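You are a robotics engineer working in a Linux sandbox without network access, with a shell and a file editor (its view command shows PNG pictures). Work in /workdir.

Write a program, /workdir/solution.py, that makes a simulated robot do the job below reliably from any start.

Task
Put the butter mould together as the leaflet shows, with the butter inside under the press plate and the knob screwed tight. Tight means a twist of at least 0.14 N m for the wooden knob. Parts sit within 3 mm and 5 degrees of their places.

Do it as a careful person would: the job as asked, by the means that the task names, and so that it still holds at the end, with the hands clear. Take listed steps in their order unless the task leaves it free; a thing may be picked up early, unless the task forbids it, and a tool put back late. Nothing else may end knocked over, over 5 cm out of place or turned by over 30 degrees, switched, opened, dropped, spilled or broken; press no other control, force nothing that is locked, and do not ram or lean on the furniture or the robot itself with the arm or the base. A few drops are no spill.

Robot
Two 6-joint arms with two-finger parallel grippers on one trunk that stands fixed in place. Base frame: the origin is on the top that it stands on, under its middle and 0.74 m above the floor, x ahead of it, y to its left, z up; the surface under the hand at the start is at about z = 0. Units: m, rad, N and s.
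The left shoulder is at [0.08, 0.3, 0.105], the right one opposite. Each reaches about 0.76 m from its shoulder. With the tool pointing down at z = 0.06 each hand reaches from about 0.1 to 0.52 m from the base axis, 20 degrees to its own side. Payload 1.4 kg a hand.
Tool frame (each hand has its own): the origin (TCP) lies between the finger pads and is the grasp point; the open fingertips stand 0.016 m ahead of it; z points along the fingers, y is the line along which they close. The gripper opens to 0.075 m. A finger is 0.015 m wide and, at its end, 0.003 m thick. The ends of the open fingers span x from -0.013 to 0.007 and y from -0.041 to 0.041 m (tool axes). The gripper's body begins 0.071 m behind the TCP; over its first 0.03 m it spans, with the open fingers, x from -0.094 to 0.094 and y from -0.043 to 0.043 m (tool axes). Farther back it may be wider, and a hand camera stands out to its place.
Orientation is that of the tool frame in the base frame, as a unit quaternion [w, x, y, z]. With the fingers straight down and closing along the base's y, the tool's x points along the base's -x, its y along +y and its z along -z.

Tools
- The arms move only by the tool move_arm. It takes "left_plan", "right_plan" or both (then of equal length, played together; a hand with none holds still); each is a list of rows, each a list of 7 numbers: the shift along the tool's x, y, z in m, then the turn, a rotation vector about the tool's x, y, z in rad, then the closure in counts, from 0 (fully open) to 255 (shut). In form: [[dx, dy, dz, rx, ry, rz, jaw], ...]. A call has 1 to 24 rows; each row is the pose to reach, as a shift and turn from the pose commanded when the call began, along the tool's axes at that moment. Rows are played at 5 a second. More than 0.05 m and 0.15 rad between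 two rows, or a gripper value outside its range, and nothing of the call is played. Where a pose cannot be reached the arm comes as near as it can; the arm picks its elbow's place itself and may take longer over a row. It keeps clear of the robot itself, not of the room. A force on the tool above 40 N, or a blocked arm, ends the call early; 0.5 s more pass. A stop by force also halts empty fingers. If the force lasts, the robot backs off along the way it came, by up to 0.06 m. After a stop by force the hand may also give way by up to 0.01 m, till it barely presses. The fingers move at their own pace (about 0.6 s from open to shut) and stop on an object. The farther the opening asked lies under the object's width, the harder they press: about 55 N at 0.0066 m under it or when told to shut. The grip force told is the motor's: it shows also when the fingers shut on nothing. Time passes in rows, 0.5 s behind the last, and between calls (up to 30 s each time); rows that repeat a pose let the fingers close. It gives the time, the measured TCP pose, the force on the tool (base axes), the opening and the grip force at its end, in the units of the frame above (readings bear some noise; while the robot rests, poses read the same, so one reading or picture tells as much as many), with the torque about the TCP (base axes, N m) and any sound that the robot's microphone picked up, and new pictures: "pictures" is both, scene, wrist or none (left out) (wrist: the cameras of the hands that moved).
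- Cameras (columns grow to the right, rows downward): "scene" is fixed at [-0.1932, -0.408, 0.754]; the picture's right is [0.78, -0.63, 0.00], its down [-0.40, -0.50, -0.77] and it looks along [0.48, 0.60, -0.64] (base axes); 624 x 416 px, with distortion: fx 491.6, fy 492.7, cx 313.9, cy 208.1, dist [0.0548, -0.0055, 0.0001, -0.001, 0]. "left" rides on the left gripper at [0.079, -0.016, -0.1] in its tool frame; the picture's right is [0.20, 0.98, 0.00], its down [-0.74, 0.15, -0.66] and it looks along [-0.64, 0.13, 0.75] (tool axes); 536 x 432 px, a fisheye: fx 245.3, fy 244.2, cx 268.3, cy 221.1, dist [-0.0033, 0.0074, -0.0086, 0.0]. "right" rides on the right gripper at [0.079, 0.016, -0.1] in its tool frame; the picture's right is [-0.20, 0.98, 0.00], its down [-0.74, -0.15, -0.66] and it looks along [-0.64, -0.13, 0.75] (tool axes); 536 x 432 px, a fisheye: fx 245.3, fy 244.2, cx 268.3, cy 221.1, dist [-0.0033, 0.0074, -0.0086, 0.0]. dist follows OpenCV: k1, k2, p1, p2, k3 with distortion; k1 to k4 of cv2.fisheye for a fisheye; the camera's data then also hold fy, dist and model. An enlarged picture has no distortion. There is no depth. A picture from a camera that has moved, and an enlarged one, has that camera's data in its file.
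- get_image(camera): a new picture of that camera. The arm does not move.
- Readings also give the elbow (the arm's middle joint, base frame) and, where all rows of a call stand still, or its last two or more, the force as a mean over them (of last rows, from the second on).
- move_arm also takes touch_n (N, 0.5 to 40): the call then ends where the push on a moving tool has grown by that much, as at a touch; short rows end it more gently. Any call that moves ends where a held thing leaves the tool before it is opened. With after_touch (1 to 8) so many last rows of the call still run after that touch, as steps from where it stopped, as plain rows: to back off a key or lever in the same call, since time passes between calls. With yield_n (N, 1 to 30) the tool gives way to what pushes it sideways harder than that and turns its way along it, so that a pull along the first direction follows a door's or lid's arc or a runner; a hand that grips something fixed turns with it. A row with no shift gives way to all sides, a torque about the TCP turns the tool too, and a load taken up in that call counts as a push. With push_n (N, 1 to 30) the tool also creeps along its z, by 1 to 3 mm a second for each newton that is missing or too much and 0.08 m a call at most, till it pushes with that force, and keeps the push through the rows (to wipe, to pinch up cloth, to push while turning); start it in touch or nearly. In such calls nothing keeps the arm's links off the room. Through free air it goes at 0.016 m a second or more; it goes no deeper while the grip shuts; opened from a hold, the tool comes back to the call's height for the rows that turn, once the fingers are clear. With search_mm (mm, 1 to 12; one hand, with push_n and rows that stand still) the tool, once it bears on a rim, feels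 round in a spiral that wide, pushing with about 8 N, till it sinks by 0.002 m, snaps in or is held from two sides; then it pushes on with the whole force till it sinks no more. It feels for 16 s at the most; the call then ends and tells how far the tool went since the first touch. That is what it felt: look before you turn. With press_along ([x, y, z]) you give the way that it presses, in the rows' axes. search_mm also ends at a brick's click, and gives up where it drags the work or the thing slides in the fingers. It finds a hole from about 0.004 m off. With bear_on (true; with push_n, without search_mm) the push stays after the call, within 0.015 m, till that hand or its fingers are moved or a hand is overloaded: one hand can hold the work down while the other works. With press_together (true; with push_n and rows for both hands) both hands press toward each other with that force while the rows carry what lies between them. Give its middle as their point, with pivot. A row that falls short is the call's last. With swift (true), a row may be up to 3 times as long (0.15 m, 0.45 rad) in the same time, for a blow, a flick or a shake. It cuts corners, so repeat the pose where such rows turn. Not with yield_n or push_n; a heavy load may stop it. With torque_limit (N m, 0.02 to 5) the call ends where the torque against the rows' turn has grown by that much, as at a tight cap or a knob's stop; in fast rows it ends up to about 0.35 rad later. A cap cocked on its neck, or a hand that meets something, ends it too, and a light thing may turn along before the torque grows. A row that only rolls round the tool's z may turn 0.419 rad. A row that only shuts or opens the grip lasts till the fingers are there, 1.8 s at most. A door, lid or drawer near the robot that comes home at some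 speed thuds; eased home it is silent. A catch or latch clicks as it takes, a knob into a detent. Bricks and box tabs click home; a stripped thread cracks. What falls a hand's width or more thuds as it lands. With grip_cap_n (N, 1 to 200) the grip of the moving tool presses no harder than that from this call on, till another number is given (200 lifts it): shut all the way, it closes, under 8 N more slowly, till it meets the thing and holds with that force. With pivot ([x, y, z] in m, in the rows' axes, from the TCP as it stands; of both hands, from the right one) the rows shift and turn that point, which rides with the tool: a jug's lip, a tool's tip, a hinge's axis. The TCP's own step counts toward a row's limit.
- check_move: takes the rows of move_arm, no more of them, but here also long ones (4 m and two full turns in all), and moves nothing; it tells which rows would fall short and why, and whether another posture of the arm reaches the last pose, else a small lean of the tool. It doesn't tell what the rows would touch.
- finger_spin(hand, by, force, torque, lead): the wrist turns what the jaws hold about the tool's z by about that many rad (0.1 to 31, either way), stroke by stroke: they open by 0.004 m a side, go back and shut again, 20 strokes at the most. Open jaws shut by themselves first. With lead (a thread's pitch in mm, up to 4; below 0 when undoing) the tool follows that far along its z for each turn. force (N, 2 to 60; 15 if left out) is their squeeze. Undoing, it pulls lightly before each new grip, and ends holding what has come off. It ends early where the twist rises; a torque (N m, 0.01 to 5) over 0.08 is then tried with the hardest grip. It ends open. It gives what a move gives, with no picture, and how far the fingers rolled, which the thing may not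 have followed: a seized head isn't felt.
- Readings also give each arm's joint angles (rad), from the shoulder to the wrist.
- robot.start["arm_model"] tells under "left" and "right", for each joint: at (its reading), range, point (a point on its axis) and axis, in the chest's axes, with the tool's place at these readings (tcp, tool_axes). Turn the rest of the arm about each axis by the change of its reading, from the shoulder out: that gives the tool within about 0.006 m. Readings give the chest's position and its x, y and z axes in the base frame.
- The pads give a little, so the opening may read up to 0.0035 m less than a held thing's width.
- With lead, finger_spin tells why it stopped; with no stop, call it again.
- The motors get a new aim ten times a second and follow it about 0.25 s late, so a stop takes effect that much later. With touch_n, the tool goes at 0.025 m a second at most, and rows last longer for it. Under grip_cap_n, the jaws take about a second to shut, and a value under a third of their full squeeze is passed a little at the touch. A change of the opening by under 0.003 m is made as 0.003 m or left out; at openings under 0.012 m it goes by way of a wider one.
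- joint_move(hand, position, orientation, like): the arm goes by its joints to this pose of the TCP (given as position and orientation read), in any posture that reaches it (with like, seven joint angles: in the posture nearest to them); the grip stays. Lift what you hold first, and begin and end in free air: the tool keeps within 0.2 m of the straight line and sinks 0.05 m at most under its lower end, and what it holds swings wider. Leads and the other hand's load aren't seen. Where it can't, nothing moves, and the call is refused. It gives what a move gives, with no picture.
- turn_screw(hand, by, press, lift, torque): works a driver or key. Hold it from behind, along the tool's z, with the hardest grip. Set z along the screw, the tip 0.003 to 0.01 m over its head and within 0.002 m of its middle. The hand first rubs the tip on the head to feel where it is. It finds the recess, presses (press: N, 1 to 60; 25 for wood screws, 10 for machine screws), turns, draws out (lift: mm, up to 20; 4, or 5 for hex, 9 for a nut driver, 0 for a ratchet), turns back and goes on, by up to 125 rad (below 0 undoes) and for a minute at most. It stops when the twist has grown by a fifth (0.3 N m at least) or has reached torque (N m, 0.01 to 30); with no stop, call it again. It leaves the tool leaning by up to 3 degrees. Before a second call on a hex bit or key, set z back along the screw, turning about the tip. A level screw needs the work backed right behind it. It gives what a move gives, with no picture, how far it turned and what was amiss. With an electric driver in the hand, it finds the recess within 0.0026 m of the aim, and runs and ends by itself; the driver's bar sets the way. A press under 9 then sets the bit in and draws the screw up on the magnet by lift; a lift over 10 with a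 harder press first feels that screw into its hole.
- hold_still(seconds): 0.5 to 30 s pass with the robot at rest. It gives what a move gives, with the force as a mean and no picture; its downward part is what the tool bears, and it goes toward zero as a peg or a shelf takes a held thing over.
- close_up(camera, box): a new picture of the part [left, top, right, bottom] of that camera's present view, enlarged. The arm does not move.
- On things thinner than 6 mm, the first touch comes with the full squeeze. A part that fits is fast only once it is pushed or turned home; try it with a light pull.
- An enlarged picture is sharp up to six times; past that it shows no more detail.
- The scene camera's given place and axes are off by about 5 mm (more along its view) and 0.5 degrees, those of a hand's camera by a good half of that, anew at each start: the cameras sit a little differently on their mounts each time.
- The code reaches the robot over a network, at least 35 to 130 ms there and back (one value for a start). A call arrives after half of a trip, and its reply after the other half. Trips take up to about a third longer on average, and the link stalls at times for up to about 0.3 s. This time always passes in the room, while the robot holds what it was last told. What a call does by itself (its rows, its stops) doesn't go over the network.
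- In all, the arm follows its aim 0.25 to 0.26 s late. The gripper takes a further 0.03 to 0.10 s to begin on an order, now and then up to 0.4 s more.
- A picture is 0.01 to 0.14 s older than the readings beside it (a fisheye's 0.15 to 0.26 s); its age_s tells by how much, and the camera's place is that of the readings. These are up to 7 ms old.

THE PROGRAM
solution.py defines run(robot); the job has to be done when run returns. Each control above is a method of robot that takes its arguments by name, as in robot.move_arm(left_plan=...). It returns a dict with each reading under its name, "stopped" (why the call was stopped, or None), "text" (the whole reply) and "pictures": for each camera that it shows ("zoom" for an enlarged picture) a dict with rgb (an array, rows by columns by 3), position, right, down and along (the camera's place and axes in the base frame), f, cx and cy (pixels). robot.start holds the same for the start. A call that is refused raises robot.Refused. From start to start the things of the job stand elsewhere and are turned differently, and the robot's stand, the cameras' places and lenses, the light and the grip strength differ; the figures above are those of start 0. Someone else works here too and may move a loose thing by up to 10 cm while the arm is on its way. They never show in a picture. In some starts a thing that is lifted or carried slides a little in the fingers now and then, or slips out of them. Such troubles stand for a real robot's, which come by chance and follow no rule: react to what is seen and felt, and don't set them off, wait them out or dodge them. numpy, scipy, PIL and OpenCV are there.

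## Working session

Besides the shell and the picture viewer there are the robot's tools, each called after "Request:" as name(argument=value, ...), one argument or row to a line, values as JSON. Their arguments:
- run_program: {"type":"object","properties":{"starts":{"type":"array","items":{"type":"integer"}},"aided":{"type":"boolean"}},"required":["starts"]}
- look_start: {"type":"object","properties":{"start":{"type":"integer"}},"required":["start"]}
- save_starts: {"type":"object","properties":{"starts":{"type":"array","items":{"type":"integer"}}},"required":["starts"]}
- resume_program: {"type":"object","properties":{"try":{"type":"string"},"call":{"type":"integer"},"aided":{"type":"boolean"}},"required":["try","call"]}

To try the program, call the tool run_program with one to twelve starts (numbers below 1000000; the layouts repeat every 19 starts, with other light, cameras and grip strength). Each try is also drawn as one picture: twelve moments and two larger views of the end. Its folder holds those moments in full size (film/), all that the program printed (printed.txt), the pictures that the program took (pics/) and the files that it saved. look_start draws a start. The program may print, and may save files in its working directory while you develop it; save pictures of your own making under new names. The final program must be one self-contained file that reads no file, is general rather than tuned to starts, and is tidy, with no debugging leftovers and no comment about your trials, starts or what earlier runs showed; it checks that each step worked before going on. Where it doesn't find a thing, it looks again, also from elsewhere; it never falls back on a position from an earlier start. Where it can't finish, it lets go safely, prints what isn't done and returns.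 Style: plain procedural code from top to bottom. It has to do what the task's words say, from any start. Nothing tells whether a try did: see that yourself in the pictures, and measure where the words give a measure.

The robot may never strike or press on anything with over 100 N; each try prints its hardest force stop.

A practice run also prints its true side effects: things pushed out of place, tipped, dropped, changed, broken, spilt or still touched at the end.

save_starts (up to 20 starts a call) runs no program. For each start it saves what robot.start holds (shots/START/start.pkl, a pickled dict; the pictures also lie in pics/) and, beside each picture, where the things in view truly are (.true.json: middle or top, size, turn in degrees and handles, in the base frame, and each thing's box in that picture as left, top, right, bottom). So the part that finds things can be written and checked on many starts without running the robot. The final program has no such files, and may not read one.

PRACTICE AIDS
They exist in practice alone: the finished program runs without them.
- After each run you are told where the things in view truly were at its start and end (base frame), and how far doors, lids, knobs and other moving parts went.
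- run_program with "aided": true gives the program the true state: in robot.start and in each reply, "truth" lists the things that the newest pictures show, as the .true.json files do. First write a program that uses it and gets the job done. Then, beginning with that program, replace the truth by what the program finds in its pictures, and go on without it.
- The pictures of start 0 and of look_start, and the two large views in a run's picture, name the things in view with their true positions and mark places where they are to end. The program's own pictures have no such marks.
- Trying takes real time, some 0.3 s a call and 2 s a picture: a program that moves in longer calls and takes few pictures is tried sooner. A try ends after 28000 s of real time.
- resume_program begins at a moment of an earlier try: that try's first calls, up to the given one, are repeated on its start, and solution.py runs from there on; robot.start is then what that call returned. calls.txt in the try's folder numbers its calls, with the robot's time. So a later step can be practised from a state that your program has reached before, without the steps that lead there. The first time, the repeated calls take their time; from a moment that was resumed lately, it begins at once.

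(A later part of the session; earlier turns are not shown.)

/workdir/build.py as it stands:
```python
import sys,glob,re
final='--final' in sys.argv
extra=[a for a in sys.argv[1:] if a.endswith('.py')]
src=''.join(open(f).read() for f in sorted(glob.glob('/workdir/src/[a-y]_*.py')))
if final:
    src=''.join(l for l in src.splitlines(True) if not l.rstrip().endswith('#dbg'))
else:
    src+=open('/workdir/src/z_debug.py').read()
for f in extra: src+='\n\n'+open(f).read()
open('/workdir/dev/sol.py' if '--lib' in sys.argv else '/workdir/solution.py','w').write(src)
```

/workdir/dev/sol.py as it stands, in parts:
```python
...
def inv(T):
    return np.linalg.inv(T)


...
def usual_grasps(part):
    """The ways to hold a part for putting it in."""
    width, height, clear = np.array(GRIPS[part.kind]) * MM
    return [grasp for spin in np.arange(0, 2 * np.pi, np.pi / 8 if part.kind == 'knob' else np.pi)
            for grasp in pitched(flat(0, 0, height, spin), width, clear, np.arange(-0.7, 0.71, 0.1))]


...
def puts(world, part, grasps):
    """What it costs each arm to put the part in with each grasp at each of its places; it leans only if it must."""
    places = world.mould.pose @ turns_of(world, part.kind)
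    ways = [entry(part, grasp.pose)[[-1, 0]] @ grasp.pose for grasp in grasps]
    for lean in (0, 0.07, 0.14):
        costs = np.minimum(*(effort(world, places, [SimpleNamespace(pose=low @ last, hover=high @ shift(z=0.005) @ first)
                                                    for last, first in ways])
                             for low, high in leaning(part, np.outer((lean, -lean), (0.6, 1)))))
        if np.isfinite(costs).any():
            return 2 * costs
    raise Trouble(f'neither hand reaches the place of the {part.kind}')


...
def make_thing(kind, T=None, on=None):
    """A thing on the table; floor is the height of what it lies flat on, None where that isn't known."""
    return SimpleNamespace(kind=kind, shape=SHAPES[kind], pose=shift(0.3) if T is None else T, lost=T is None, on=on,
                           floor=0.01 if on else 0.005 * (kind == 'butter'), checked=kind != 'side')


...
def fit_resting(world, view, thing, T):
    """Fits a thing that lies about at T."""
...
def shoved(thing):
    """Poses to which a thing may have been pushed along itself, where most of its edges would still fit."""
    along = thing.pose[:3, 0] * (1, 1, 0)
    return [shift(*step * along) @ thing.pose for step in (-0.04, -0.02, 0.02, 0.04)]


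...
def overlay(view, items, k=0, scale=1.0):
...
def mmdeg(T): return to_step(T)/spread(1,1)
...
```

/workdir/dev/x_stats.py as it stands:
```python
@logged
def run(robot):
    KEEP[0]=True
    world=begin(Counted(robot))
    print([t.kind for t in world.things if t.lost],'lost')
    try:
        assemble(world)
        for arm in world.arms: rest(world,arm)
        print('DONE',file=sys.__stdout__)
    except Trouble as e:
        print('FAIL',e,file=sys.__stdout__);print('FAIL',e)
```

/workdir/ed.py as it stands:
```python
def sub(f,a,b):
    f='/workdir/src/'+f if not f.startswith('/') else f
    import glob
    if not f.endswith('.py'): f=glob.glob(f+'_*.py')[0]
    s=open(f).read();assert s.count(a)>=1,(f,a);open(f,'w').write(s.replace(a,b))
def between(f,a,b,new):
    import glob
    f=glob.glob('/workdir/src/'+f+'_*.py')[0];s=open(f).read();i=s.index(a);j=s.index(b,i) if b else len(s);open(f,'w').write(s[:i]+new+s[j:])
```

Request:
run_program(
  starts=[0,3,5,7],
  aided=true,
)

```text
start 0: the program ran to its end; ended at 136 s after 66 calls; force stops 0; side effects: none; picture: runs/025_start0/film.png
truly, at the start (base frame, m): mould base middle [0.387, 0.336, 0.011], turned 26.0 degrees; mould side middle [0.215, 0.617, 0.045], turned 66.0 degrees; mould end middle [0.447, 0.556, 0.04], turned -102.0 degrees; mould clamp middle [0.165, 0.265, 0.02], turned -169.0 degrees; mould side middle [0.269, 0.592, 0.045], turned 66.0 degrees; mould end middle [0.435, 0.497, 0.04], turned -102.0 degrees; mould clamp middle [0.536, -0.099, 0.02], turned -16.0 degrees; butter block middle [0.44, 0.036, 0.029], turned -90.0 degrees; press plate middle [0.373, -0.167, 0.016], turned 59.0 degrees; wooden knob middle [0.139, -0.062, 0.019], turned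 -21.0 degrees; leaflet middle [0.644, 0.272, 0.133], turned -88.0 degrees; end holder middle [0.441, 0.526, 0.012], turned -102.0 degrees; butter dish middle [0.44, 0.036, 0.005], turned -90.0 degrees; side holder middle [0.242, 0.605, 0.012], turned -114.0 degrees
truly, at the end (base frame, m): mould base middle [0.387, 0.336, 0.011], turned 26.0 degrees; mould side middle [0.215, 0.617, 0.045], turned 66.0 degrees; mould end middle [0.447, 0.556, 0.04], turned -102.0 degrees; mould clamp middle [0.165, 0.265, 0.02], turned -169.0 degrees; mould side middle [0.403, 0.304, 0.047], turned 26.0 degrees; mould end middle [0.435, 0.497, 0.04], turned -102.0 degrees; mould clamp middle [0.536, -0.099, 0.02], turned -16.0 degrees; butter block middle [0.44, 0.036, 0.029], turned -90.0 degrees; press plate middle [0.373, -0.167, 0.016], turned 59.0 degrees; wooden knob middle [0.139, -0.062, 0.019], turned -21.0 degrees; leaflet middle [0.644, 0.272, 0.133], turned -88.0 degrees; end holder middle [0.441, 0.526, 0.012], turned -102.0 degrees; butter dish middle [0.44, 0.036, 0.005], turned -90.0 degrees; side holder middle [0.242, 0.605, 0.012], turned -114.0 degrees
FAIL neither hand reaches the place of the side

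start 3: the program ran to its end; ended at 153 s after 74 calls; force stops 0; side effects: none; picture: runs/025_start3/film.png
truly, at the start (base frame, m): mould base middle [0.348, 0.376, 0.011], turned 175.0 degrees; mould side middle [0.262, 0.634, 0.045], turned 76.0 degrees; mould end middle [0.504, 0.566, 0.04], turned -100.0 degrees; mould clamp middle [0.347, 0.233, 0.02], turned 22.0 degrees; mould side middle [0.32, 0.62, 0.045], turned 76.0 degrees; mould end middle [0.494, 0.507, 0.04], turned -100.0 degrees; mould clamp middle [0.259, 0.198, 0.02], turned -132.0 degrees; butter block middle [0.401, 0.013, 0.029], turned -78.0 degrees; press plate middle [0.178, 0.024, 0.016], turned -8.0 degrees; wooden knob middle [0.512, 0.278, 0.019], turned -9.0 degrees; leaflet middle [0.657, 0.238, 0.133], turned -88.0 degrees; end holder middle [0.499, 0.537, 0.012], turned -100.0 degrees; butter dish middle [0.401, 0.013, 0.005], turned -78.0 degrees; side holder middle [0.291, 0.627, 0.012], turned -104.0 degrees
truly, at the end (base frame, m): mould base middle [0.348, 0.376, 0.011], turned 175.0 degrees; mould side middle [0.262, 0.634, 0.045], turned 76.0 degrees; mould end middle [0.504, 0.566, 0.04], turned -100.0 degrees; mould clamp middle [0.347, 0.233, 0.02], turned 22.0 degrees; mould side middle [0.345, 0.341, 0.047], turned -5.0 degrees; mould end middle [0.494, 0.507, 0.04], turned -100.0 degrees; mould clamp middle [0.259, 0.198, 0.02], turned -132.0 degrees; butter block middle [0.401, 0.013, 0.029], turned -78.0 degrees; press plate middle [0.178, 0.024, 0.016], turned -8.0 degrees; wooden knob middle [0.512, 0.278, 0.019], turned -9.0 degrees; end holder middle [0.499, 0.537, 0.012], turned -100.0 degrees; side holder middle [0.291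, 0.627, 0.012], turned -104.0 degrees; leaflet middle [0.657, 0.238, 0.133], turned -88.0 degrees; butter dish middle [0.401, 0.013, 0.005], turned -78.0 degrees
FAIL neither hand reaches the place of the side

start 5: the program ran to its end; ended at 733 s after 388 calls; force stops 0; side effects: none; picture: runs/025_start5/film.png
truly, at the start (base frame, m): mould base middle [0.277, 0.307, 0.011], turned -157.0 degrees; mould side middle [0.193, 0.583, 0.045], turned 116.0 degrees; mould end middle [0.402, 0.558, 0.04], turned -55.0 degrees; mould clamp middle [0.164, 0.116, 0.02], turned 78.0 degrees; mould side middle [0.247, 0.609, 0.045], turned 116.0 degrees; mould end middle [0.436, 0.509, 0.04], turned -55.0 degrees; mould clamp middle [0.315, 0.109, 0.02], turned 128.0 degrees; butter block middle [0.45, 0.036, 0.029], turned -91.0 degrees; press plate middle [0.139, -0.089, 0.016], turned 15.0 degrees; wooden knob middle [0.324, -0.098, 0.019], turned 43.0 degrees; leaflet middle [0.639, 0.325, 0.133], turned -93.0 degrees; end holder middle [0.419, 0.534, 0.012], turned -55.0 degrees; butter dish middle [0.45, 0.036, 0.005], turned -91.0 degrees; side holder middle [0.22, 0.596, 0.012], turned -64.0 degrees
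truly, at the end (base frame, m): mould base middle [0.276, 0.307, 0.011], turned -157.0 degrees; mould side middle [0.262, 0.34, 0.047], turned -158.0 degrees; mould end middle [0.214, 0.282, 0.052], turned -157.0 degrees; mould clamp middle [0.355, 0.34, 0.072], turned 22.0 degrees; mould side middle [0.289, 0.275, 0.047], turned 22.0 degrees; mould end middle [0.337, 0.333, 0.052], turned -157.0 degrees; mould clamp middle [0.197, 0.275, 0.072], turned 22.0 degrees; press plate middle [0.276, 0.307, 0.088], turned 22.0 degrees; wooden knob middle [0.276, 0.307, 0.111], turned -158.0 degrees; side holder middle [0.22, 0.596, 0.012], turned -64.0 degrees; end holder middle [0.419, 0.534, 0.012], turned -55.0 degrees
DONE

start 7: the program ran to its end; ended at 890 s after 466 calls; force stops 0; side effects: none; picture: runs/025_start7/film.png
truly, at the start (base frame, m): mould base middle [0.356, 0.331, 0.011], turned 3.0 degrees; mould side middle [0.227, 0.528, 0.045], turned 117.0 degrees; mould end middle [0.449, 0.529, 0.04], turned -58.0 degrees; mould clamp middle [0.337, -0.133, 0.02], turned -51.0 degrees; mould side middle [0.281, 0.556, 0.045], turned 117.0 degrees; mould end middle [0.48, 0.478, 0.04], turned -58.0 degrees; mould clamp middle [0.327, 0.171, 0.02], turned -86.0 degrees; butter block middle [0.472, 0.057, 0.029], turned -85.0 degrees; press plate middle [0.327, -0.014, 0.016], turned -16.0 degrees; wooden knob middle [0.342, 0.063, 0.019], turned -174.0 degrees; side holder middle [0.254, 0.542, 0.012], turned -63.0 degrees; end holder middle [0.465, 0.503, 0.012], turned -58.0 degrees; butter dish middle [0.472, 0.057, 0.005], turned -85.0 degrees
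truly, at the end (base frame, m): mould base middle [0.356, 0.331, 0.011], turned 3.0 degrees; mould side middle [0.358, 0.296, 0.047], turned 3.0 degrees; mould end middle [0.422, 0.334, 0.052], turned 3.0 degrees; mould clamp middle [0.271, 0.327, 0.072], turned -177.0 degrees; mould side middle [0.355, 0.365, 0.047], turned -177.0 degrees; mould end middle [0.289, 0.327, 0.052], turned 2.0 degrees; mould clamp middle [0.441, 0.334, 0.072], turned 3.0 degrees; press plate middle [0.355, 0.331, 0.088], turned 2.0 degrees; wooden knob middle [0.355, 0.331, 0.111], turned 74.0 degrees; side holder middle [0.254, 0.542, 0.012], turned -63.0 degrees; end holder middle [0.464, 0.504, 0.012], turned -59.0 degrees
DONE
```

```bash
cd /workdir; python3 - <<'E'
from ed import *
sub('d',"for grasp in grasps]\n    for lean in","for grasp in grasps + usual_grasps(part)[:30]]\n    for lean in")
sub('d',"return 2 * costs\n","return 2 * costs[:, :len(grasps)]\n")
E
python3 build.py --lib; python3 build.py dev/x_stats.py; grep -v 'refit\|  load\|width' runs/025_start7/full.txt | cut -c1-150 | tail -75; grep -c . runs/025_start5/full.txt; grep 'Trying\|False\|NUDG\|SLID' runs/025_start[57]/full.txt | cut -c1-200
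```

```text
[] lost
CHECKPOINT side2 35
  alike ['0.54', '0.51']
TRIAL side True -1.5 [ 0.2 -0.5 -1.7 -0.4  0.1  0.2] [('true 0', 0)]
 mould 0.72
INSPECT side 0.46 311 0.3 [-0.4  0.1 -0.9 -0.1  0.7 -0.1] [('true 0', 0)]
CHECKPOINT side1 64
  alike ['0.55', '0.47']
TRIAL side False 9.1 [ 4.  -1.6  8.8  0.1  0.2  0.1] [('true 9', 0)]
TRIAL side True 0.2 [-0.7  0.3 -1.3  0.5  0.8  0.2] [('true 0', 1)]
 mould 0.62
INSPECT side 0.37 277 -1.1 [ 0.  -0.4 -1.4 -0.4  0.1  0. ] [('true 0', 0)]
CHECKPOINT end2 111
TRIAL end True 46.5 [ 1.   0.8 45.7 -0.3 -1.2 -0.2] [('true 46', 1)]
 mould 0.57
INSPECT end 0.58 149 0.5 [-0.   0.1  0.2  0.1 -0.4  0.1] [('true 0', 0)]
CHECKPOINT end1 142
TRIAL end True 47.9 [ 0.2 -0.2 47.3 -0.2 -1.  -0.1] [('true 47', 1)]
 mould 0.53
INSPECT end 0.61 152 0.1 [-0.  -0.5 -0.1 -0.  -0.2 -0. ] [('true 0', 0)]
CHECKPOINT clamp2 170
SET DOWN clamp [161.4  61.2   0. ] ('err', array([-4.6, -0.8,  0. ]), 'tilt', 0, 'vs 0')
TRIAL clamp False 13.0 [-0.7 -0.  12.2 -1.8 -0.6 -0.1] [('true 6', 2)]
TRIAL clamp False 13.5 [-1.2  0.1 12.8 -1.3 -0.5  0.2] [('true 6', 2)]
TRIAL clamp False 5.9 [ 0.5  2.1  5.5 -2.2 -0.1 -0.1] [('true 6', 2)]
TRIAL clamp True 0.2 [ 0.2 -1.1 -0.1 -2.  -0.1 -0. ] [('true 0', 2)]
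 mould 0.65
INSPECT clamp 0.57 224 0.9 [ 0.   0.1  0.7  0.4  0.2 -0.1] [('true 0', 0)]
CHECKPOINT clamp1 260
TRIAL clamp True -0.2 [ 0.  -0.3 -0.5 -0.4 -0.3 -0.2] [('true 0', 0)]
 mould 0.60
INSPECT clamp 0.50 252 -0.4 [ 0.1 -0.3 -0.8  0.2 -0.4 -0.1] [('true 0', 0)]
CHECKPOINT butter1 295
Trying again, as the way is out of reach.
CHECKPOINT trouble295 295
TRIAL butter True 52.0 [-0.9 -1.5 51.7 -0.6  0.1  0.3] [('true 50', 1)]
 mould 0.54
INSPECT butter 0.52 155 2.3 [-0.  -0.7  1.8  0.2  0.4 -0.1] [('true -1', 0)]
CHECKPOINT plate1 327
TRIAL plate True 3.5 [ 0.3 -0.   2.5 -0.3  0.9 -0.2] [('true 2', 0)]
 mould 0.51
INSPECT plate 0.43 269 3.3 [-0.1  0.8  1.9  0.6  1.1  0. ] [('true 0', 0)]
CHECKPOINT knob1 358
TRIAL knob True 7.2 [ 0.6 -1.5  7.1  0.2 -0.3 -0.2] [('true 7', 0)]
 mould 0.54
INSPECT knob 0.52 186 8.4 [ 0.6 -1.3  8.3  0.1 -0.2 -0.2] [('true 8', 0)]
stroke left 25 0.0
 mould 0.47
INSPECT knob 0.57 188 7.7 [ 0.6 -1.2  7.7 -0.1  0.1 -0.2] [('true 8', 0)]
  turned 24 0 7.1 [-0.09, 0.05, 0.04]
  turned 24 0 6.4 [-0.02, 0.05, 0.05]
  turned 24 0 5.8 [-0.05, 0.1, 0.05]
  turned 24 0 5.2 [-0.06, 0.09, 0.0]
  turned 24 0 4.6 [-0.04, 0.09, 0.03]
  turned 24 0 4.0 [-0.11, 0.14, 0.06]
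  turned 24 0 3.3 [-0.04, 0.05, 0.01]
  turned 24 0 2.7 [-0.04, 0.04, 0.01]
  turned 24 0 2.1 [-0.06, 0.1, 0.06]
  turned 24 0 1.5 [-0.03, 0.05, 0.05]
  turned 24 0 0.8 [-0.08, 0.13, 0.06]
  turned 24 0 0.2 [-0.03, 0.04, 0.07]
   [call 456 move_arm: stopped in row 6 (left hand): the torque grew by the amount asked; the commanded pose is now the measured one | []]
  turned 4 1 0.1 [-0.02, 0.05, 0.05]
   [call 460 move_arm: stopped in row 3 (left hand): the torque grew by the amount asked; the commanded pose is now the measured one | []]
  turned 0 2 0.1 [-0.03, 0.06, 0.05]
 mould 0.56
INSPECT knob 0.49 188 0.5 [  0.3  -1.4   0.5  -0.2   0.  109.9] [('true 0', 0)]
134
runs/025_start7/full.txt:  load 0.33 SLID(0.29) [ 0.1  0.7  0.9  0.7  0.1 -0.1] mould 0.72 off [-3.4  1.5 20.6 -0.   3.8  0. ] [('true 14', 4)]
runs/025_start7/full.txt:TRIAL side False 9.1 [ 4.  -1.6  8.8  0.1  0.2  0.1] [('true 9', 0)]
runs/025_start7/full.txt:  load 0.53 SLID(0.34) [-2.4  0.5 -1.9  0.   0.3  0.1] mould 0.58 off [ 1.   0.8 45.7 -0.3 -1.2 -0.2] [('true 46', 1)]
runs/025_start7/full.txt:TRIAL clamp False 13.0 [-0.7 -0.  12.2 -1.8 -0.6 -0.1] [('true 6', 2)]
runs/025_start7/full.txt:TRIAL clamp False 13.5 [-1.2  0.1 12.8 -1.3 -0.5  0.2] [('true 6', 2)]
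runs/025_start7/full.txt:  load 0.54 SLID(0.39) [ 0.3  0.4 -0.1  0.  -0.6 -0.1] mould 0.59 off [ 0.5  2.1  5.5 -2.2 -0.1 -0.1] [('true 6', 2)]
runs/025_start7/full.txt:TRIAL clamp False 5.9 [ 0.5  2.1  5.5 -2.2 -0.1 -0.1] [('true 6', 2)]
runs/025_start7/full.txt:  refit clamp 0.62 294 [17.7  2.2 -2.3  3.   0.2  0.1] ['0.55', '0.59', '0.62', '0.56'] NUDGED 0.48
runs/025_start7/full.txt:  load 0.52 SLID(0.41) [15.1  0.4 -0.6  0.2  0.8 -0.4] mould 0.57 off [-18.2   1.6  41.6  -2.5  -6.3   0.1] [('true 36', 7)]
runs/025_start7/full.txt:Trying again, as the way is out of reach.
```

Request:
run_program(
  starts=[0,3,4,8,10,11],
  aided=true,
)

```text
start 0: the program ran to its end; ended at 859 s after 448 calls; force stops 0; side effects: none; picture: runs/026_start0/film.png
truly, at the start (base frame, m): mould base middle [0.387, 0.336, 0.011], turned 26.0 degrees; mould side middle [0.215, 0.617, 0.045], turned 66.0 degrees; mould end middle [0.447, 0.556, 0.04], turned -102.0 degrees; mould clamp middle [0.165, 0.265, 0.02], turned -169.0 degrees; mould side middle [0.269, 0.592, 0.045], turned 66.0 degrees; mould end middle [0.435, 0.497, 0.04], turned -102.0 degrees; mould clamp middle [0.536, -0.099, 0.02], turned -16.0 degrees; butter block middle [0.44, 0.036, 0.029], turned -90.0 degrees; press plate middle [0.373, -0.167, 0.016], turned 59.0 degrees; wooden knob middle [0.139, -0.062, 0.019], turned -21.0 degrees; leaflet middle [0.644, 0.272, 0.133], turned -88.0 degrees; end holder middle [0.441, 0.526, 0.012], turned -102.0 degrees; butter dish middle [0.44, 0.036, 0.005], turned -90.0 degrees; side holder middle [0.242, 0.605, 0.012], turned -114.0 degrees
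truly, at the end (base frame, m): mould base middle [0.387, 0.336, 0.011], turned 26.0 degrees; mould side middle [0.372, 0.368, 0.047], turned -154.0 degrees; mould end middle [0.327, 0.307, 0.052], turned -154.0 degrees; mould clamp middle [0.311, 0.299, 0.072], turned -154.0 degrees; mould side middle [0.403, 0.305, 0.047], turned 26.0 degrees; mould end middle [0.447, 0.366, 0.052], turned -154.0 degrees; mould clamp middle [0.464, 0.374, 0.072], turned -154.0 degrees; press plate middle [0.388, 0.337, 0.088], turned 26.0 degrees; wooden knob middle [0.388, 0.337, 0.111], turned -1.0 degrees; side holder middle [0.242, 0.605, 0.012], turned -114.0 degrees; end holder middle [0.441, 0.526, 0.012], turned -102.0 degrees
DONE

start 3: the program ran to its end; ended at 802 s after 425 calls; force stops 0; side effects: none; picture: runs/026_start3/film.png
truly, at the start (base frame, m): mould base middle [0.348, 0.376, 0.011], turned 175.0 degrees; mould side middle [0.262, 0.634, 0.045], turned 76.0 degrees; mould end middle [0.504, 0.566, 0.04], turned -100.0 degrees; mould clamp middle [0.347, 0.233, 0.02], turned 22.0 degrees; mould side middle [0.32, 0.62, 0.045], turned 76.0 degrees; mould end middle [0.494, 0.507, 0.04], turned -100.0 degrees; mould clamp middle [0.259, 0.198, 0.02], turned -132.0 degrees; butter block middle [0.401, 0.013, 0.029], turned -78.0 degrees; press plate middle [0.178, 0.024, 0.016], turned -8.0 degrees; wooden knob middle [0.512, 0.278, 0.019], turned -9.0 degrees; leaflet middle [0.657, 0.238, 0.133], turned -88.0 degrees; end holder middle [0.499, 0.537, 0.012], turned -100.0 degrees; butter dish middle [0.401, 0.013, 0.005], turned -78.0 degrees; side holder middle [0.291, 0.627, 0.012], turned -104.0 degrees
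truly, at the end (base frame, m): mould base middle [0.348, 0.376, 0.011], turned 175.0 degrees; mould side middle [0.351, 0.411, 0.047], turned 175.0 degrees; mould end middle [0.281, 0.382, 0.052], turned -5.0 degrees; mould clamp middle [0.263, 0.384, 0.072], turned 175.0 degrees; mould side middle [0.345, 0.341, 0.047], turned -5.0 degrees; mould end middle [0.414, 0.37, 0.052], turned -5.0 degrees; mould clamp middle [0.433, 0.368, 0.072], turned -5.0 degrees; butter block middle [0.348, 0.375, 0.047], turned -6.0 degrees; press plate middle [0.347, 0.376, 0.088], turned -5.0 degrees; wooden knob middle [0.347, 0.376, 0.111], turned -130.0 degrees; side holder middle [0.291, 0.627, 0.012], turned -104.0 degrees; end holder middle [0.499, 0.537, 0.012], turned -100.0 degrees
DONE

start 4: the program ran to its end; ended at 726 s after 392 calls; force stops 0; side effects: none; picture: runs/026_start4/film.png
truly, at the start (base frame, m): mould base middle [0.227, -0.047, 0.011], turned -173.0 degrees; mould side middle [0.184, 0.187, 0.045], turned 78.0 degrees; mould end middle [0.414, 0.203, 0.04], turned -65.0 degrees; mould clamp middle [0.335, -0.283, 0.02], turned -13.0 degrees; mould side middle [0.242, 0.175, 0.045], turned 78.0 degrees; mould end middle [0.439, 0.149, 0.04], turned -65.0 degrees; mould clamp middle [0.477, 0.02, 0.02], turned 27.0 degrees; butter block middle [0.459, -0.212, 0.029], turned -86.0 degrees; press plate middle [0.208, -0.364, 0.016], turned -137.0 degrees; wooden knob middle [0.555, -0.293, 0.019], turned 172.0 degrees; butter dish middle [0.459, -0.212, 0.005], turned -86.0 degrees; end holder middle [0.427, 0.176, 0.012], turned -65.0 degrees; side holder middle [0.213, 0.181, 0.012], turned -102.0 degrees; leaflet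 middle [0.672, 0.049, 0.133], turned -91.0 degrees; scrubbing brush middle [0.71, 0.473, 0.042], turned -96.0 degrees
truly, at the end (base frame, m): mould base middle [0.226, -0.047, 0.011], turned -173.0 degrees; mould side middle [0.23, -0.082, 0.047], turned 7.0 degrees; mould end middle [0.293, -0.039, 0.052], turned -173.0 degrees; mould clamp middle [0.312, -0.037, 0.072], turned 7.0 degrees; mould side middle [0.222, -0.013, 0.047], turned -173.0 degrees; mould end middle [0.16, -0.055, 0.052], turned -173.0 degrees; mould clamp middle [0.142, -0.058, 0.072], turned 7.0 degrees; butter block middle [0.226, -0.046, 0.047], turned -173.0 degrees; press plate middle [0.227, -0.047, 0.088], turned -173.0 degrees; wooden knob middle [0.227, -0.047, 0.111], turned -137.0 degrees; side holder middle [0.213, 0.181, 0.012], turned -102.0 degrees; end holder middle [0.427, 0.176, 0.012], turned -65.0 degrees; butter dish middle [0.459, -0.212, 0.005], turned -86.0 degrees
DONE

start 8: the program ran to its end; ended at 747 s after 393 calls; force stops 0; side effects: none; picture: runs/026_start8/film.png
truly, at the start (base frame, m): mould base middle [0.287, 0.02, 0.011], turned -179.0 degrees; mould side middle [0.205, 0.26, 0.045], turned 84.0 degrees; mould end middle [0.468, 0.196, 0.04], turned -79.0 degrees; mould clamp middle [0.326, -0.144, 0.02], turned 9.0 degrees; mould side middle [0.265, 0.253, 0.045], turned 84.0 degrees; mould end middle [0.48, 0.137, 0.04], turned -79.0 degrees; mould clamp middle [0.2, -0.349, 0.02], turned 141.0 degrees; butter block middle [0.469, -0.229, 0.029], turned -85.0 degrees; press plate middle [0.445, -0.411, 0.016], turned -34.0 degrees; wooden knob middle [0.272, -0.218, 0.019], turned 131.0 degrees; butter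 dish middle [0.469, -0.229, 0.005], turned -85.0 degrees; end holder middle [0.474, 0.167, 0.012], turned -79.0 degrees; side holder middle [0.235, 0.257, 0.012], turned -96.0 degrees; leaflet middle [0.65, -0.05, 0.133], turned -92.0 degrees; scrubbing brush middle [0.71, 0.473, 0.042], turned -96.0 degrees
truly, at the end (base frame, m): mould base middle [0.287, 0.02, 0.011], turned -179.0 degrees; mould side middle [0.287, -0.016, 0.047], turned 1.0 degrees; mould end middle [0.354, 0.021, 0.052], turned -179.0 degrees; mould clamp middle [0.201, 0.018, 0.072], turned 1.0 degrees; mould side middle [0.286, 0.055, 0.047], turned -179.0 degrees; mould end middle [0.22, 0.018, 0.052], turned -179.0 degrees; mould clamp middle [0.372, 0.021, 0.072], turned -179.0 degrees; press plate middle [0.287, 0.019, 0.088], turned 0.0 degrees; wooden knob middle [0.287, 0.019, 0.111], turned -180.0 degrees; side holder middle [0.235, 0.257, 0.012], turned -96.0 degrees; butter dish middle [0.469, -0.229, 0.005], turned -85.0 degrees; end holder middle [0.474, 0.168, 0.012], turned -79.0 degrees
DONE

start 10: the program ran to its end; ended at 736 s after 396 calls; force stops 0; side effects: none; picture: runs/026_start10/film.png
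truly, at the start (base frame, m): mould base middle [0.266, 0.067, 0.011], turned 14.0 degrees; mould side middle [0.25, 0.369, 0.045], turned 63.0 degrees; mould end middle [0.484, 0.37, 0.04], turned -86.0 degrees; mould clamp middle [0.149, -0.099, 0.02], turned -109.0 degrees; mould side middle [0.303, 0.342, 0.045], turned 63.0 degrees; mould end middle [0.487, 0.31, 0.04], turned -86.0 degrees; mould clamp middle [0.439, -0.298, 0.02], turned 78.0 degrees; butter block middle [0.384, -0.13, 0.029], turned -88.0 degrees; press plate middle [0.234, -0.313, 0.016], turned -18.0 degrees; wooden knob middle [0.176, -0.198, 0.019], turned -140.0 degrees; end holder middle [0.485, 0.34, 0.012], turned -86.0 degrees; side holder middle [0.277, 0.355, 0.012], turned -117.0 degrees; butter dish middle [0.384, -0.13, 0.005], turned -88.0 degrees; leaflet middle [0.662, 0.102, 0.133], turned -87.0 degrees; scrubbing brush middle [0.71, 0.573, 0.042], turned -96.0 degrees
truly, at the end (base frame, m): mould base middle [0.266, 0.067, 0.011], turned 14.0 degrees; mould side middle [0.259, 0.101, 0.047], turned -166.0 degrees; mould end middle [0.332, 0.082, 0.052], turned -166.0 degrees; mould clamp middle [0.184, 0.047, 0.072], turned -166.0 degrees; mould side middle [0.275, 0.033, 0.047], turned 14.0 degrees; mould end middle [0.202, 0.051, 0.052], turned -166.0 degrees; mould clamp middle [0.35, 0.087, 0.072], turned -166.0 degrees; press plate middle [0.267, 0.067, 0.088], turned 13.0 degrees; wooden knob middle [0.267, 0.067, 0.111], turned -83.0 degrees; side holder middle [0.277, 0.355, 0.012], turned -117.0 degrees; end holder middle [0.485, 0.34, 0.012], turned -86.0 degrees; butter dish middle [0.384, -0.13, 0.005], turned -88.0 degrees
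DONE

start 11: the program ran to its end; ended at 789 s after 428 calls; force stops 0; side effects: none; picture: runs/026_start11/film.png
truly, at the start (base frame, m): mould base middle [0.224, 0.227, 0.011], turned -108.0 degrees; mould side middle [0.229, 0.582, 0.045], turned 77.0 degrees; mould end middle [0.423, 0.473, 0.04], turned -52.0 degrees; mould clamp middle [0.424, 0.263, 0.02], turned -87.0 degrees; mould side middle [0.288, 0.568, 0.045], turned 77.0 degrees; mould end middle [0.46, 0.426, 0.04], turned -52.0 degrees; mould clamp middle [0.214, -0.072, 0.02], turned 177.0 degrees; butter block middle [0.418, 0.019, 0.029], turned -93.0 degrees; press plate middle [0.326, -0.144, 0.016], turned 19.0 degrees; wooden knob middle [0.449, -0.15, 0.019], turned -153.0 degrees; end holder middle [0.442, 0.449, 0.012], turned -52.0 degrees; leaflet middle [0.635, 0.223, 0.133], turned -90.0 degrees; butter dish middle [0.418, 0.019, 0.005], turned -93.0 degrees; side holder middle [0.258, 0.575, 0.012], turned -103.0 degrees
truly, at the end (base frame, m): mould base middle [0.224, 0.227, 0.011], turned -108.0 degrees; mould side middle [0.191, 0.238, 0.047], turned -108.0 degrees; mould end middle [0.245, 0.291, 0.052], turned -109.0 degrees; mould clamp middle [0.197, 0.146, 0.072], turned -108.0 degrees; mould side middle [0.257, 0.216, 0.047], turned 72.0 degrees; mould end middle [0.203, 0.164, 0.052], turned -108.0 degrees; mould clamp middle [0.251, 0.308, 0.072], turned -108.0 degrees; butter block middle [0.223, 0.227, 0.047], turned -108.0 degrees; press plate middle [0.224, 0.227, 0.088], turned 71.0 degrees; wooden knob middle [0.224, 0.227, 0.111], turned -90.0 degrees; side holder middle [0.258, 0.575, 0.012], turned -103.0 degrees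; end holder middle [0.442, 0.449, 0.012], turned -52.0 degrees
DONE
```

```bash
cd /workdir; cat > dev/sum.sh <<'E'
#!/bin/bash
# anomalies of runs
for d in /workdir/runs/$1*; do echo "== $(basename $d)"; grep -a 'Trying\|False\|NUDG\|SLID\|SEEK\|FAIL\|stopped in\|thud\|Error\|handover\|Not done' $d/full.txt | grep -av 'torque grew' | cut -c1-${2:-170}; done
E
chmod +x dev/sum.sh; dev/sum.sh 026; grep -h INSPECT runs/02[56]*/full.txt | awk '{k=$2; m=$3; p=$5; if(!(k in n)||m<mn[k])mn[k]=m; if(!(k in n)||p>mx[k])mx[k]=p; n[k]++} END{for(k in n)print k,n[k],"minmatch",mn[k],"maxproud",mx[k]}'; grep -h 'TRIAL.*True' runs/02[56]*/full.txt | awk '{k=$2; p=$4; if(!(k in n)||p>mx[k])mx[k]=p; n[k]++} END{for(k in n)print k,n[k],"maxproud",mx[k]}'
```

```text
== 026_start0
  load 0.53 SLID(0.48) [-0.5  1.4  0.1  0.6  0.2 -0. ] mould 0.62 off [-1.2  0.3 -1.3  0.6  0.  -0. ] [('true 0', 1)]
  load 0.47 SLID(0.32) [ 0.7  1.1 -1.1  0.4  1.4 -0. ] mould 0.50 off [ 2.1 -0.5 46.8 -0.8 -2.   0.7] [('true 46', 1)]
  refit clamp 0.56 306 [17.3 -1.9 -5.1 -0.5 -0.   0. ] ['0.51', '0.55', '0.56', '0.51'] NUDGED 0.52
  load 0.61 SLID(0.43) [13.  -0.  -9.8  0.4 -0.5 -0.3]
  refit butter 0.55 248 [-17.1   0.3   6.3   1.2   0.3  -0.2] ['0.45', '0.55', '0.43', '0.43'] NUDGED 0.44
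  load 0.62 SLID(0.55) [-3.3  1.   2.4  0.4 -0.6  0. ] mould 0.48 off [-0.9 -0.2 49.1 -0.7  0.4 -0.1] [('true 45', 1)]
== 026_start10
  refit clamp 0.66 266 [21.9 -3.6  0.7 -4.  -0.3 -0.1] ['0.61', '0.54', '0.66', '0.59'] NUDGED 0.57
  load 0.33 SLID(0.27) [-10.8   0.8  -0.2   0.1   2.7  -0.2] mould 0.68 off [-4.   0.8 50.4 -0.2  4.3  0.3] [('true 47', 6)]
  load 0.70 SLID(0.31) [-22.5   0.9  -0.2   0.6   0.3   0.3] mould 0.68 off [-8.   0.8 44.7  0.5  9.5 -0.5] [('true 37', 9)]
  load 0.58 SLID(0.51) [ 0.6  0.1 -0.9  0.  -0.3  0.1] mould 0.59 off [ 0.7 -0.9  3.7 -0.4  0.3  0.2] [('true 3', 0)]
== 026_start11
  refit clamp 0.68 270 [-34.9  -1.7  -1.1  -3.3  -0.1  -0.2] ['0.68', '0.48', '0.45', '0.44'] NUDGED 0.58
  load 0.51 SLID(0.46) [15.2  0.7 -3.2  0.8 -0.6  0.1] mould 0.47 off [ 8.8 -0.4 -1.8  0.3 -1.5 -0.2] []
 mould 0.45  refit clamp 0.44 243 [25.8 -1.7  0.1 -2.5  0.5 -0.1] ['0.18', '0.21', '0.44', '0.43'] NUDGED 0.30
  refit butter 0.52 255 [-11.5  -0.1   5.1   0.2   0.    0. ] ['0.37', '0.52', '0.45', '0.44'] NUDGED 0.48
Trying again, as the knob is not where it was.
SEEK knob 0.64 [223.5 229.2 100.3] [-0.  0.  1.] ('err', array([-0.4,  0.3,  0.3]), 'tilt', 0, 'vs 0')
== 026_start3
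TRIAL clamp False 7.3 [ 0.4 -0.6  6.6  1.1 -0.6 -0.4] [('true 6', 2)]
TRIAL clamp False 7.1 [ 0.8 -2.8  6.6  0.8 -0.4 -0.3] [('true 6', 2)]
== 026_start4
  refit clamp 0.65 298 [17.9 -3.7 -3.7 -3.5 -0.1 -0.1] ['0.34', '0.54', '0.65', '0.52'] NUDGED 0.53
== 026_start8
  refit clamp 0.70 293 [17.8 -3.2 -3.6 -3.9  0.1 -0.1] ['0.42', '0.52', '0.70', '0.68'] NUDGED 0.63
end 16 minmatch 0.32 maxproud 1.7
side 18 minmatch 0.37 maxproud 2.0
plate 8 minmatch 0.43 maxproud 3.3
butter 8 minmatch 0.36 maxproud 9.8
knob 25 minmatch 0.20 maxproud 10.8
clamp 17 minmatch 0.36 maxproud 6.2
end 16 maxproud 50.6
side 18 maxproud 1.8
plate 8 maxproud 4.3
butter 8 maxproud 53.4
knob 8 maxproud 8.6
clamp 17 maxproud 2.0
```

```bash
cd /workdir/dev; cat > t_a.py <<'E'
from lay import *
import glob,sol
ims=[]
for d in ('026_start10','026_start11','026_start4','026_start0'):
  for f in sorted(glob.glob(f'../runs/{d}/k*refit*')):
    v,kind,P,floor,oth,tr=pickle.load(open(f,'rb'))
    if kind not in('clamp','butter') or floor is None: continue
    th=make_thing(kind,P);th.floor=floor;sol.standing=lambda *a:oth
    F=[fit_resting(None,v,th,T) for T in [P]+shoved(th)];b=max(F,key=lambda r:r['match'])
    if b['match']>F[0]['match']+.03 and np.abs(b['pose']-F[0]['pose'])[:3,3].max()>.008:
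        print(f,F[0]['match'],b['match'],mmdeg(inv(P)@F[0]['pose']),mmdeg(inv(P)@b['pose']))
        ims.append(np.vstack([overlay(v,[(th.shape,r['pose'])],1) for r in (F[0],b)]))
cv2.imwrite('../pics/a.png',np.hstack(ims[:4])[...,::-1])
E
python3 t_a.py
```

```text
../runs/026_start10/k032_refit.pkl 0.572959425546636 0.6594112157025139 [ 0.7 -0.1  2.8  0.6  0.1 -0.2] [22.  -3.6  0.7 -4.  -0.3 -0.1]
../runs/026_start10/k033_refit.pkl 0.2800803150690489 0.6028959488764599 [-0.3  0.8 -2.6  3.7  0.1  0.1] [-21.7   2.2   2.3   4.4  -0.2   0. ]
../runs/026_start10/k034_refit.pkl 0.39890107673042574 0.6309716916055832 [ 0.3  2.6  5.6  0.5  0.1 -0.1] [-38.4  -0.    4.6  -3.2   0.4  -0.1]
../runs/026_start10/k035_refit.pkl 0.3831579269155148 0.5509022443292294 [-0.2  0.1 -1.8 -0.2  0.  -0.2] [-20.4  -0.1  -2.   -0.5  -0.4  -0.2]
../runs/026_start11/k036_refit.pkl 0.5819442091728612 0.676367559506223 [-0.8  0.9  1.7  0.2  0.8 -0.3] [-34.8  -1.7  -1.1  -3.3  -0.1  -0.2]
../runs/026_start11/k037_refit.pkl 0.3703817898106063 0.6273212162854088 [ 0.8  2.2  2.4  3.7 -0.   0. ] [34.6  2.1  2.9  3.5  0.2  0. ]
../runs/026_start11/k038_refit.pkl 0.5839122705899391 0.6173963342571661 [ 0.9 -2.2 -1.1 -2.8 -0.   0.1] [20.3 -1.8 -1.6 -2.1 -0.   0.1]
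../runs/026_start11/k039_refit.pkl 0.3506366961131829 0.5704445445765212 [ 1.3  0.4 -2.1  1.9  0.3 -0.1] [35.3  1.7  1.6  2.8  0.3 -0.1]
../runs/026_start11/k051_refit.pkl 0.48255074259529646 0.5218143784193738 [ 1.4 -0.4  4.2 -0.1 -0.7  0.1] [-11.5   0.    5.1   0.4   0.    0. ]
../runs/026_start11/k052_refit.pkl 0.4885369539537593 0.5821378706862361 [ 4.4 -0.   0.3 -0.4  0.1 -0. ] [14.7  0.2  0.3 -0.1  0.1  0. ]
../runs/026_start4/k036_refit.pkl 0.5323060951655925 0.6488766209537827 [ 4.2 -1.  -2.4  0.2 -0.5 -0. ] [17.9 -3.7 -3.7 -3.5 -0.1 -0.1]
../runs/026_start4/k037_refit.pkl 0.36106933489560106 0.5537130690609418 [-2.4  1.7  1.5  2.7 -0.  -0.1] [-14.8   2.6   2.5   3.7  -0.1  -0.1]
../runs/026_start4/k045_refit.pkl 0.48693152804053946 0.531430348299554 [-2.1 -0.5 -0.4 -0.8  1.3 -0.1] [12.5 -0.1  0.7 -0.4 -0.5  0. ]
../runs/026_start0/k037_refit.pkl 0.5204221050886554 0.5603642260423829 [ 4.8 -0.9 -1.5 -0.1 -0.1 -0.3] [17.3 -1.9 -5.1 -0.5  0.   0. ]
../runs/026_start0/k038_refit.pkl 0.5142554917441091 0.6471467199539196 [-4.3  0.2  1.4  0.2 -0.6  0. ] [17.5 -1.1  5.1 -2.9 -0.2  0. ]
../runs/026_start0/k039_refit.pkl 0.340535786991816 0.5371107777728187 [ 3.1 -1.6 -0.2 -0.4 -0.6  0.2] [-12.7   1.4   5.4   1.2  -0.5   0.1]
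../runs/026_start0/k046_refit.pkl 0.44319050945324845 0.5459443955094316 [-0.4 -0.8  3.7 -0.1 -0.1 -0.3] [-17.1   0.2   6.3   1.1   0.3  -0.2]
```

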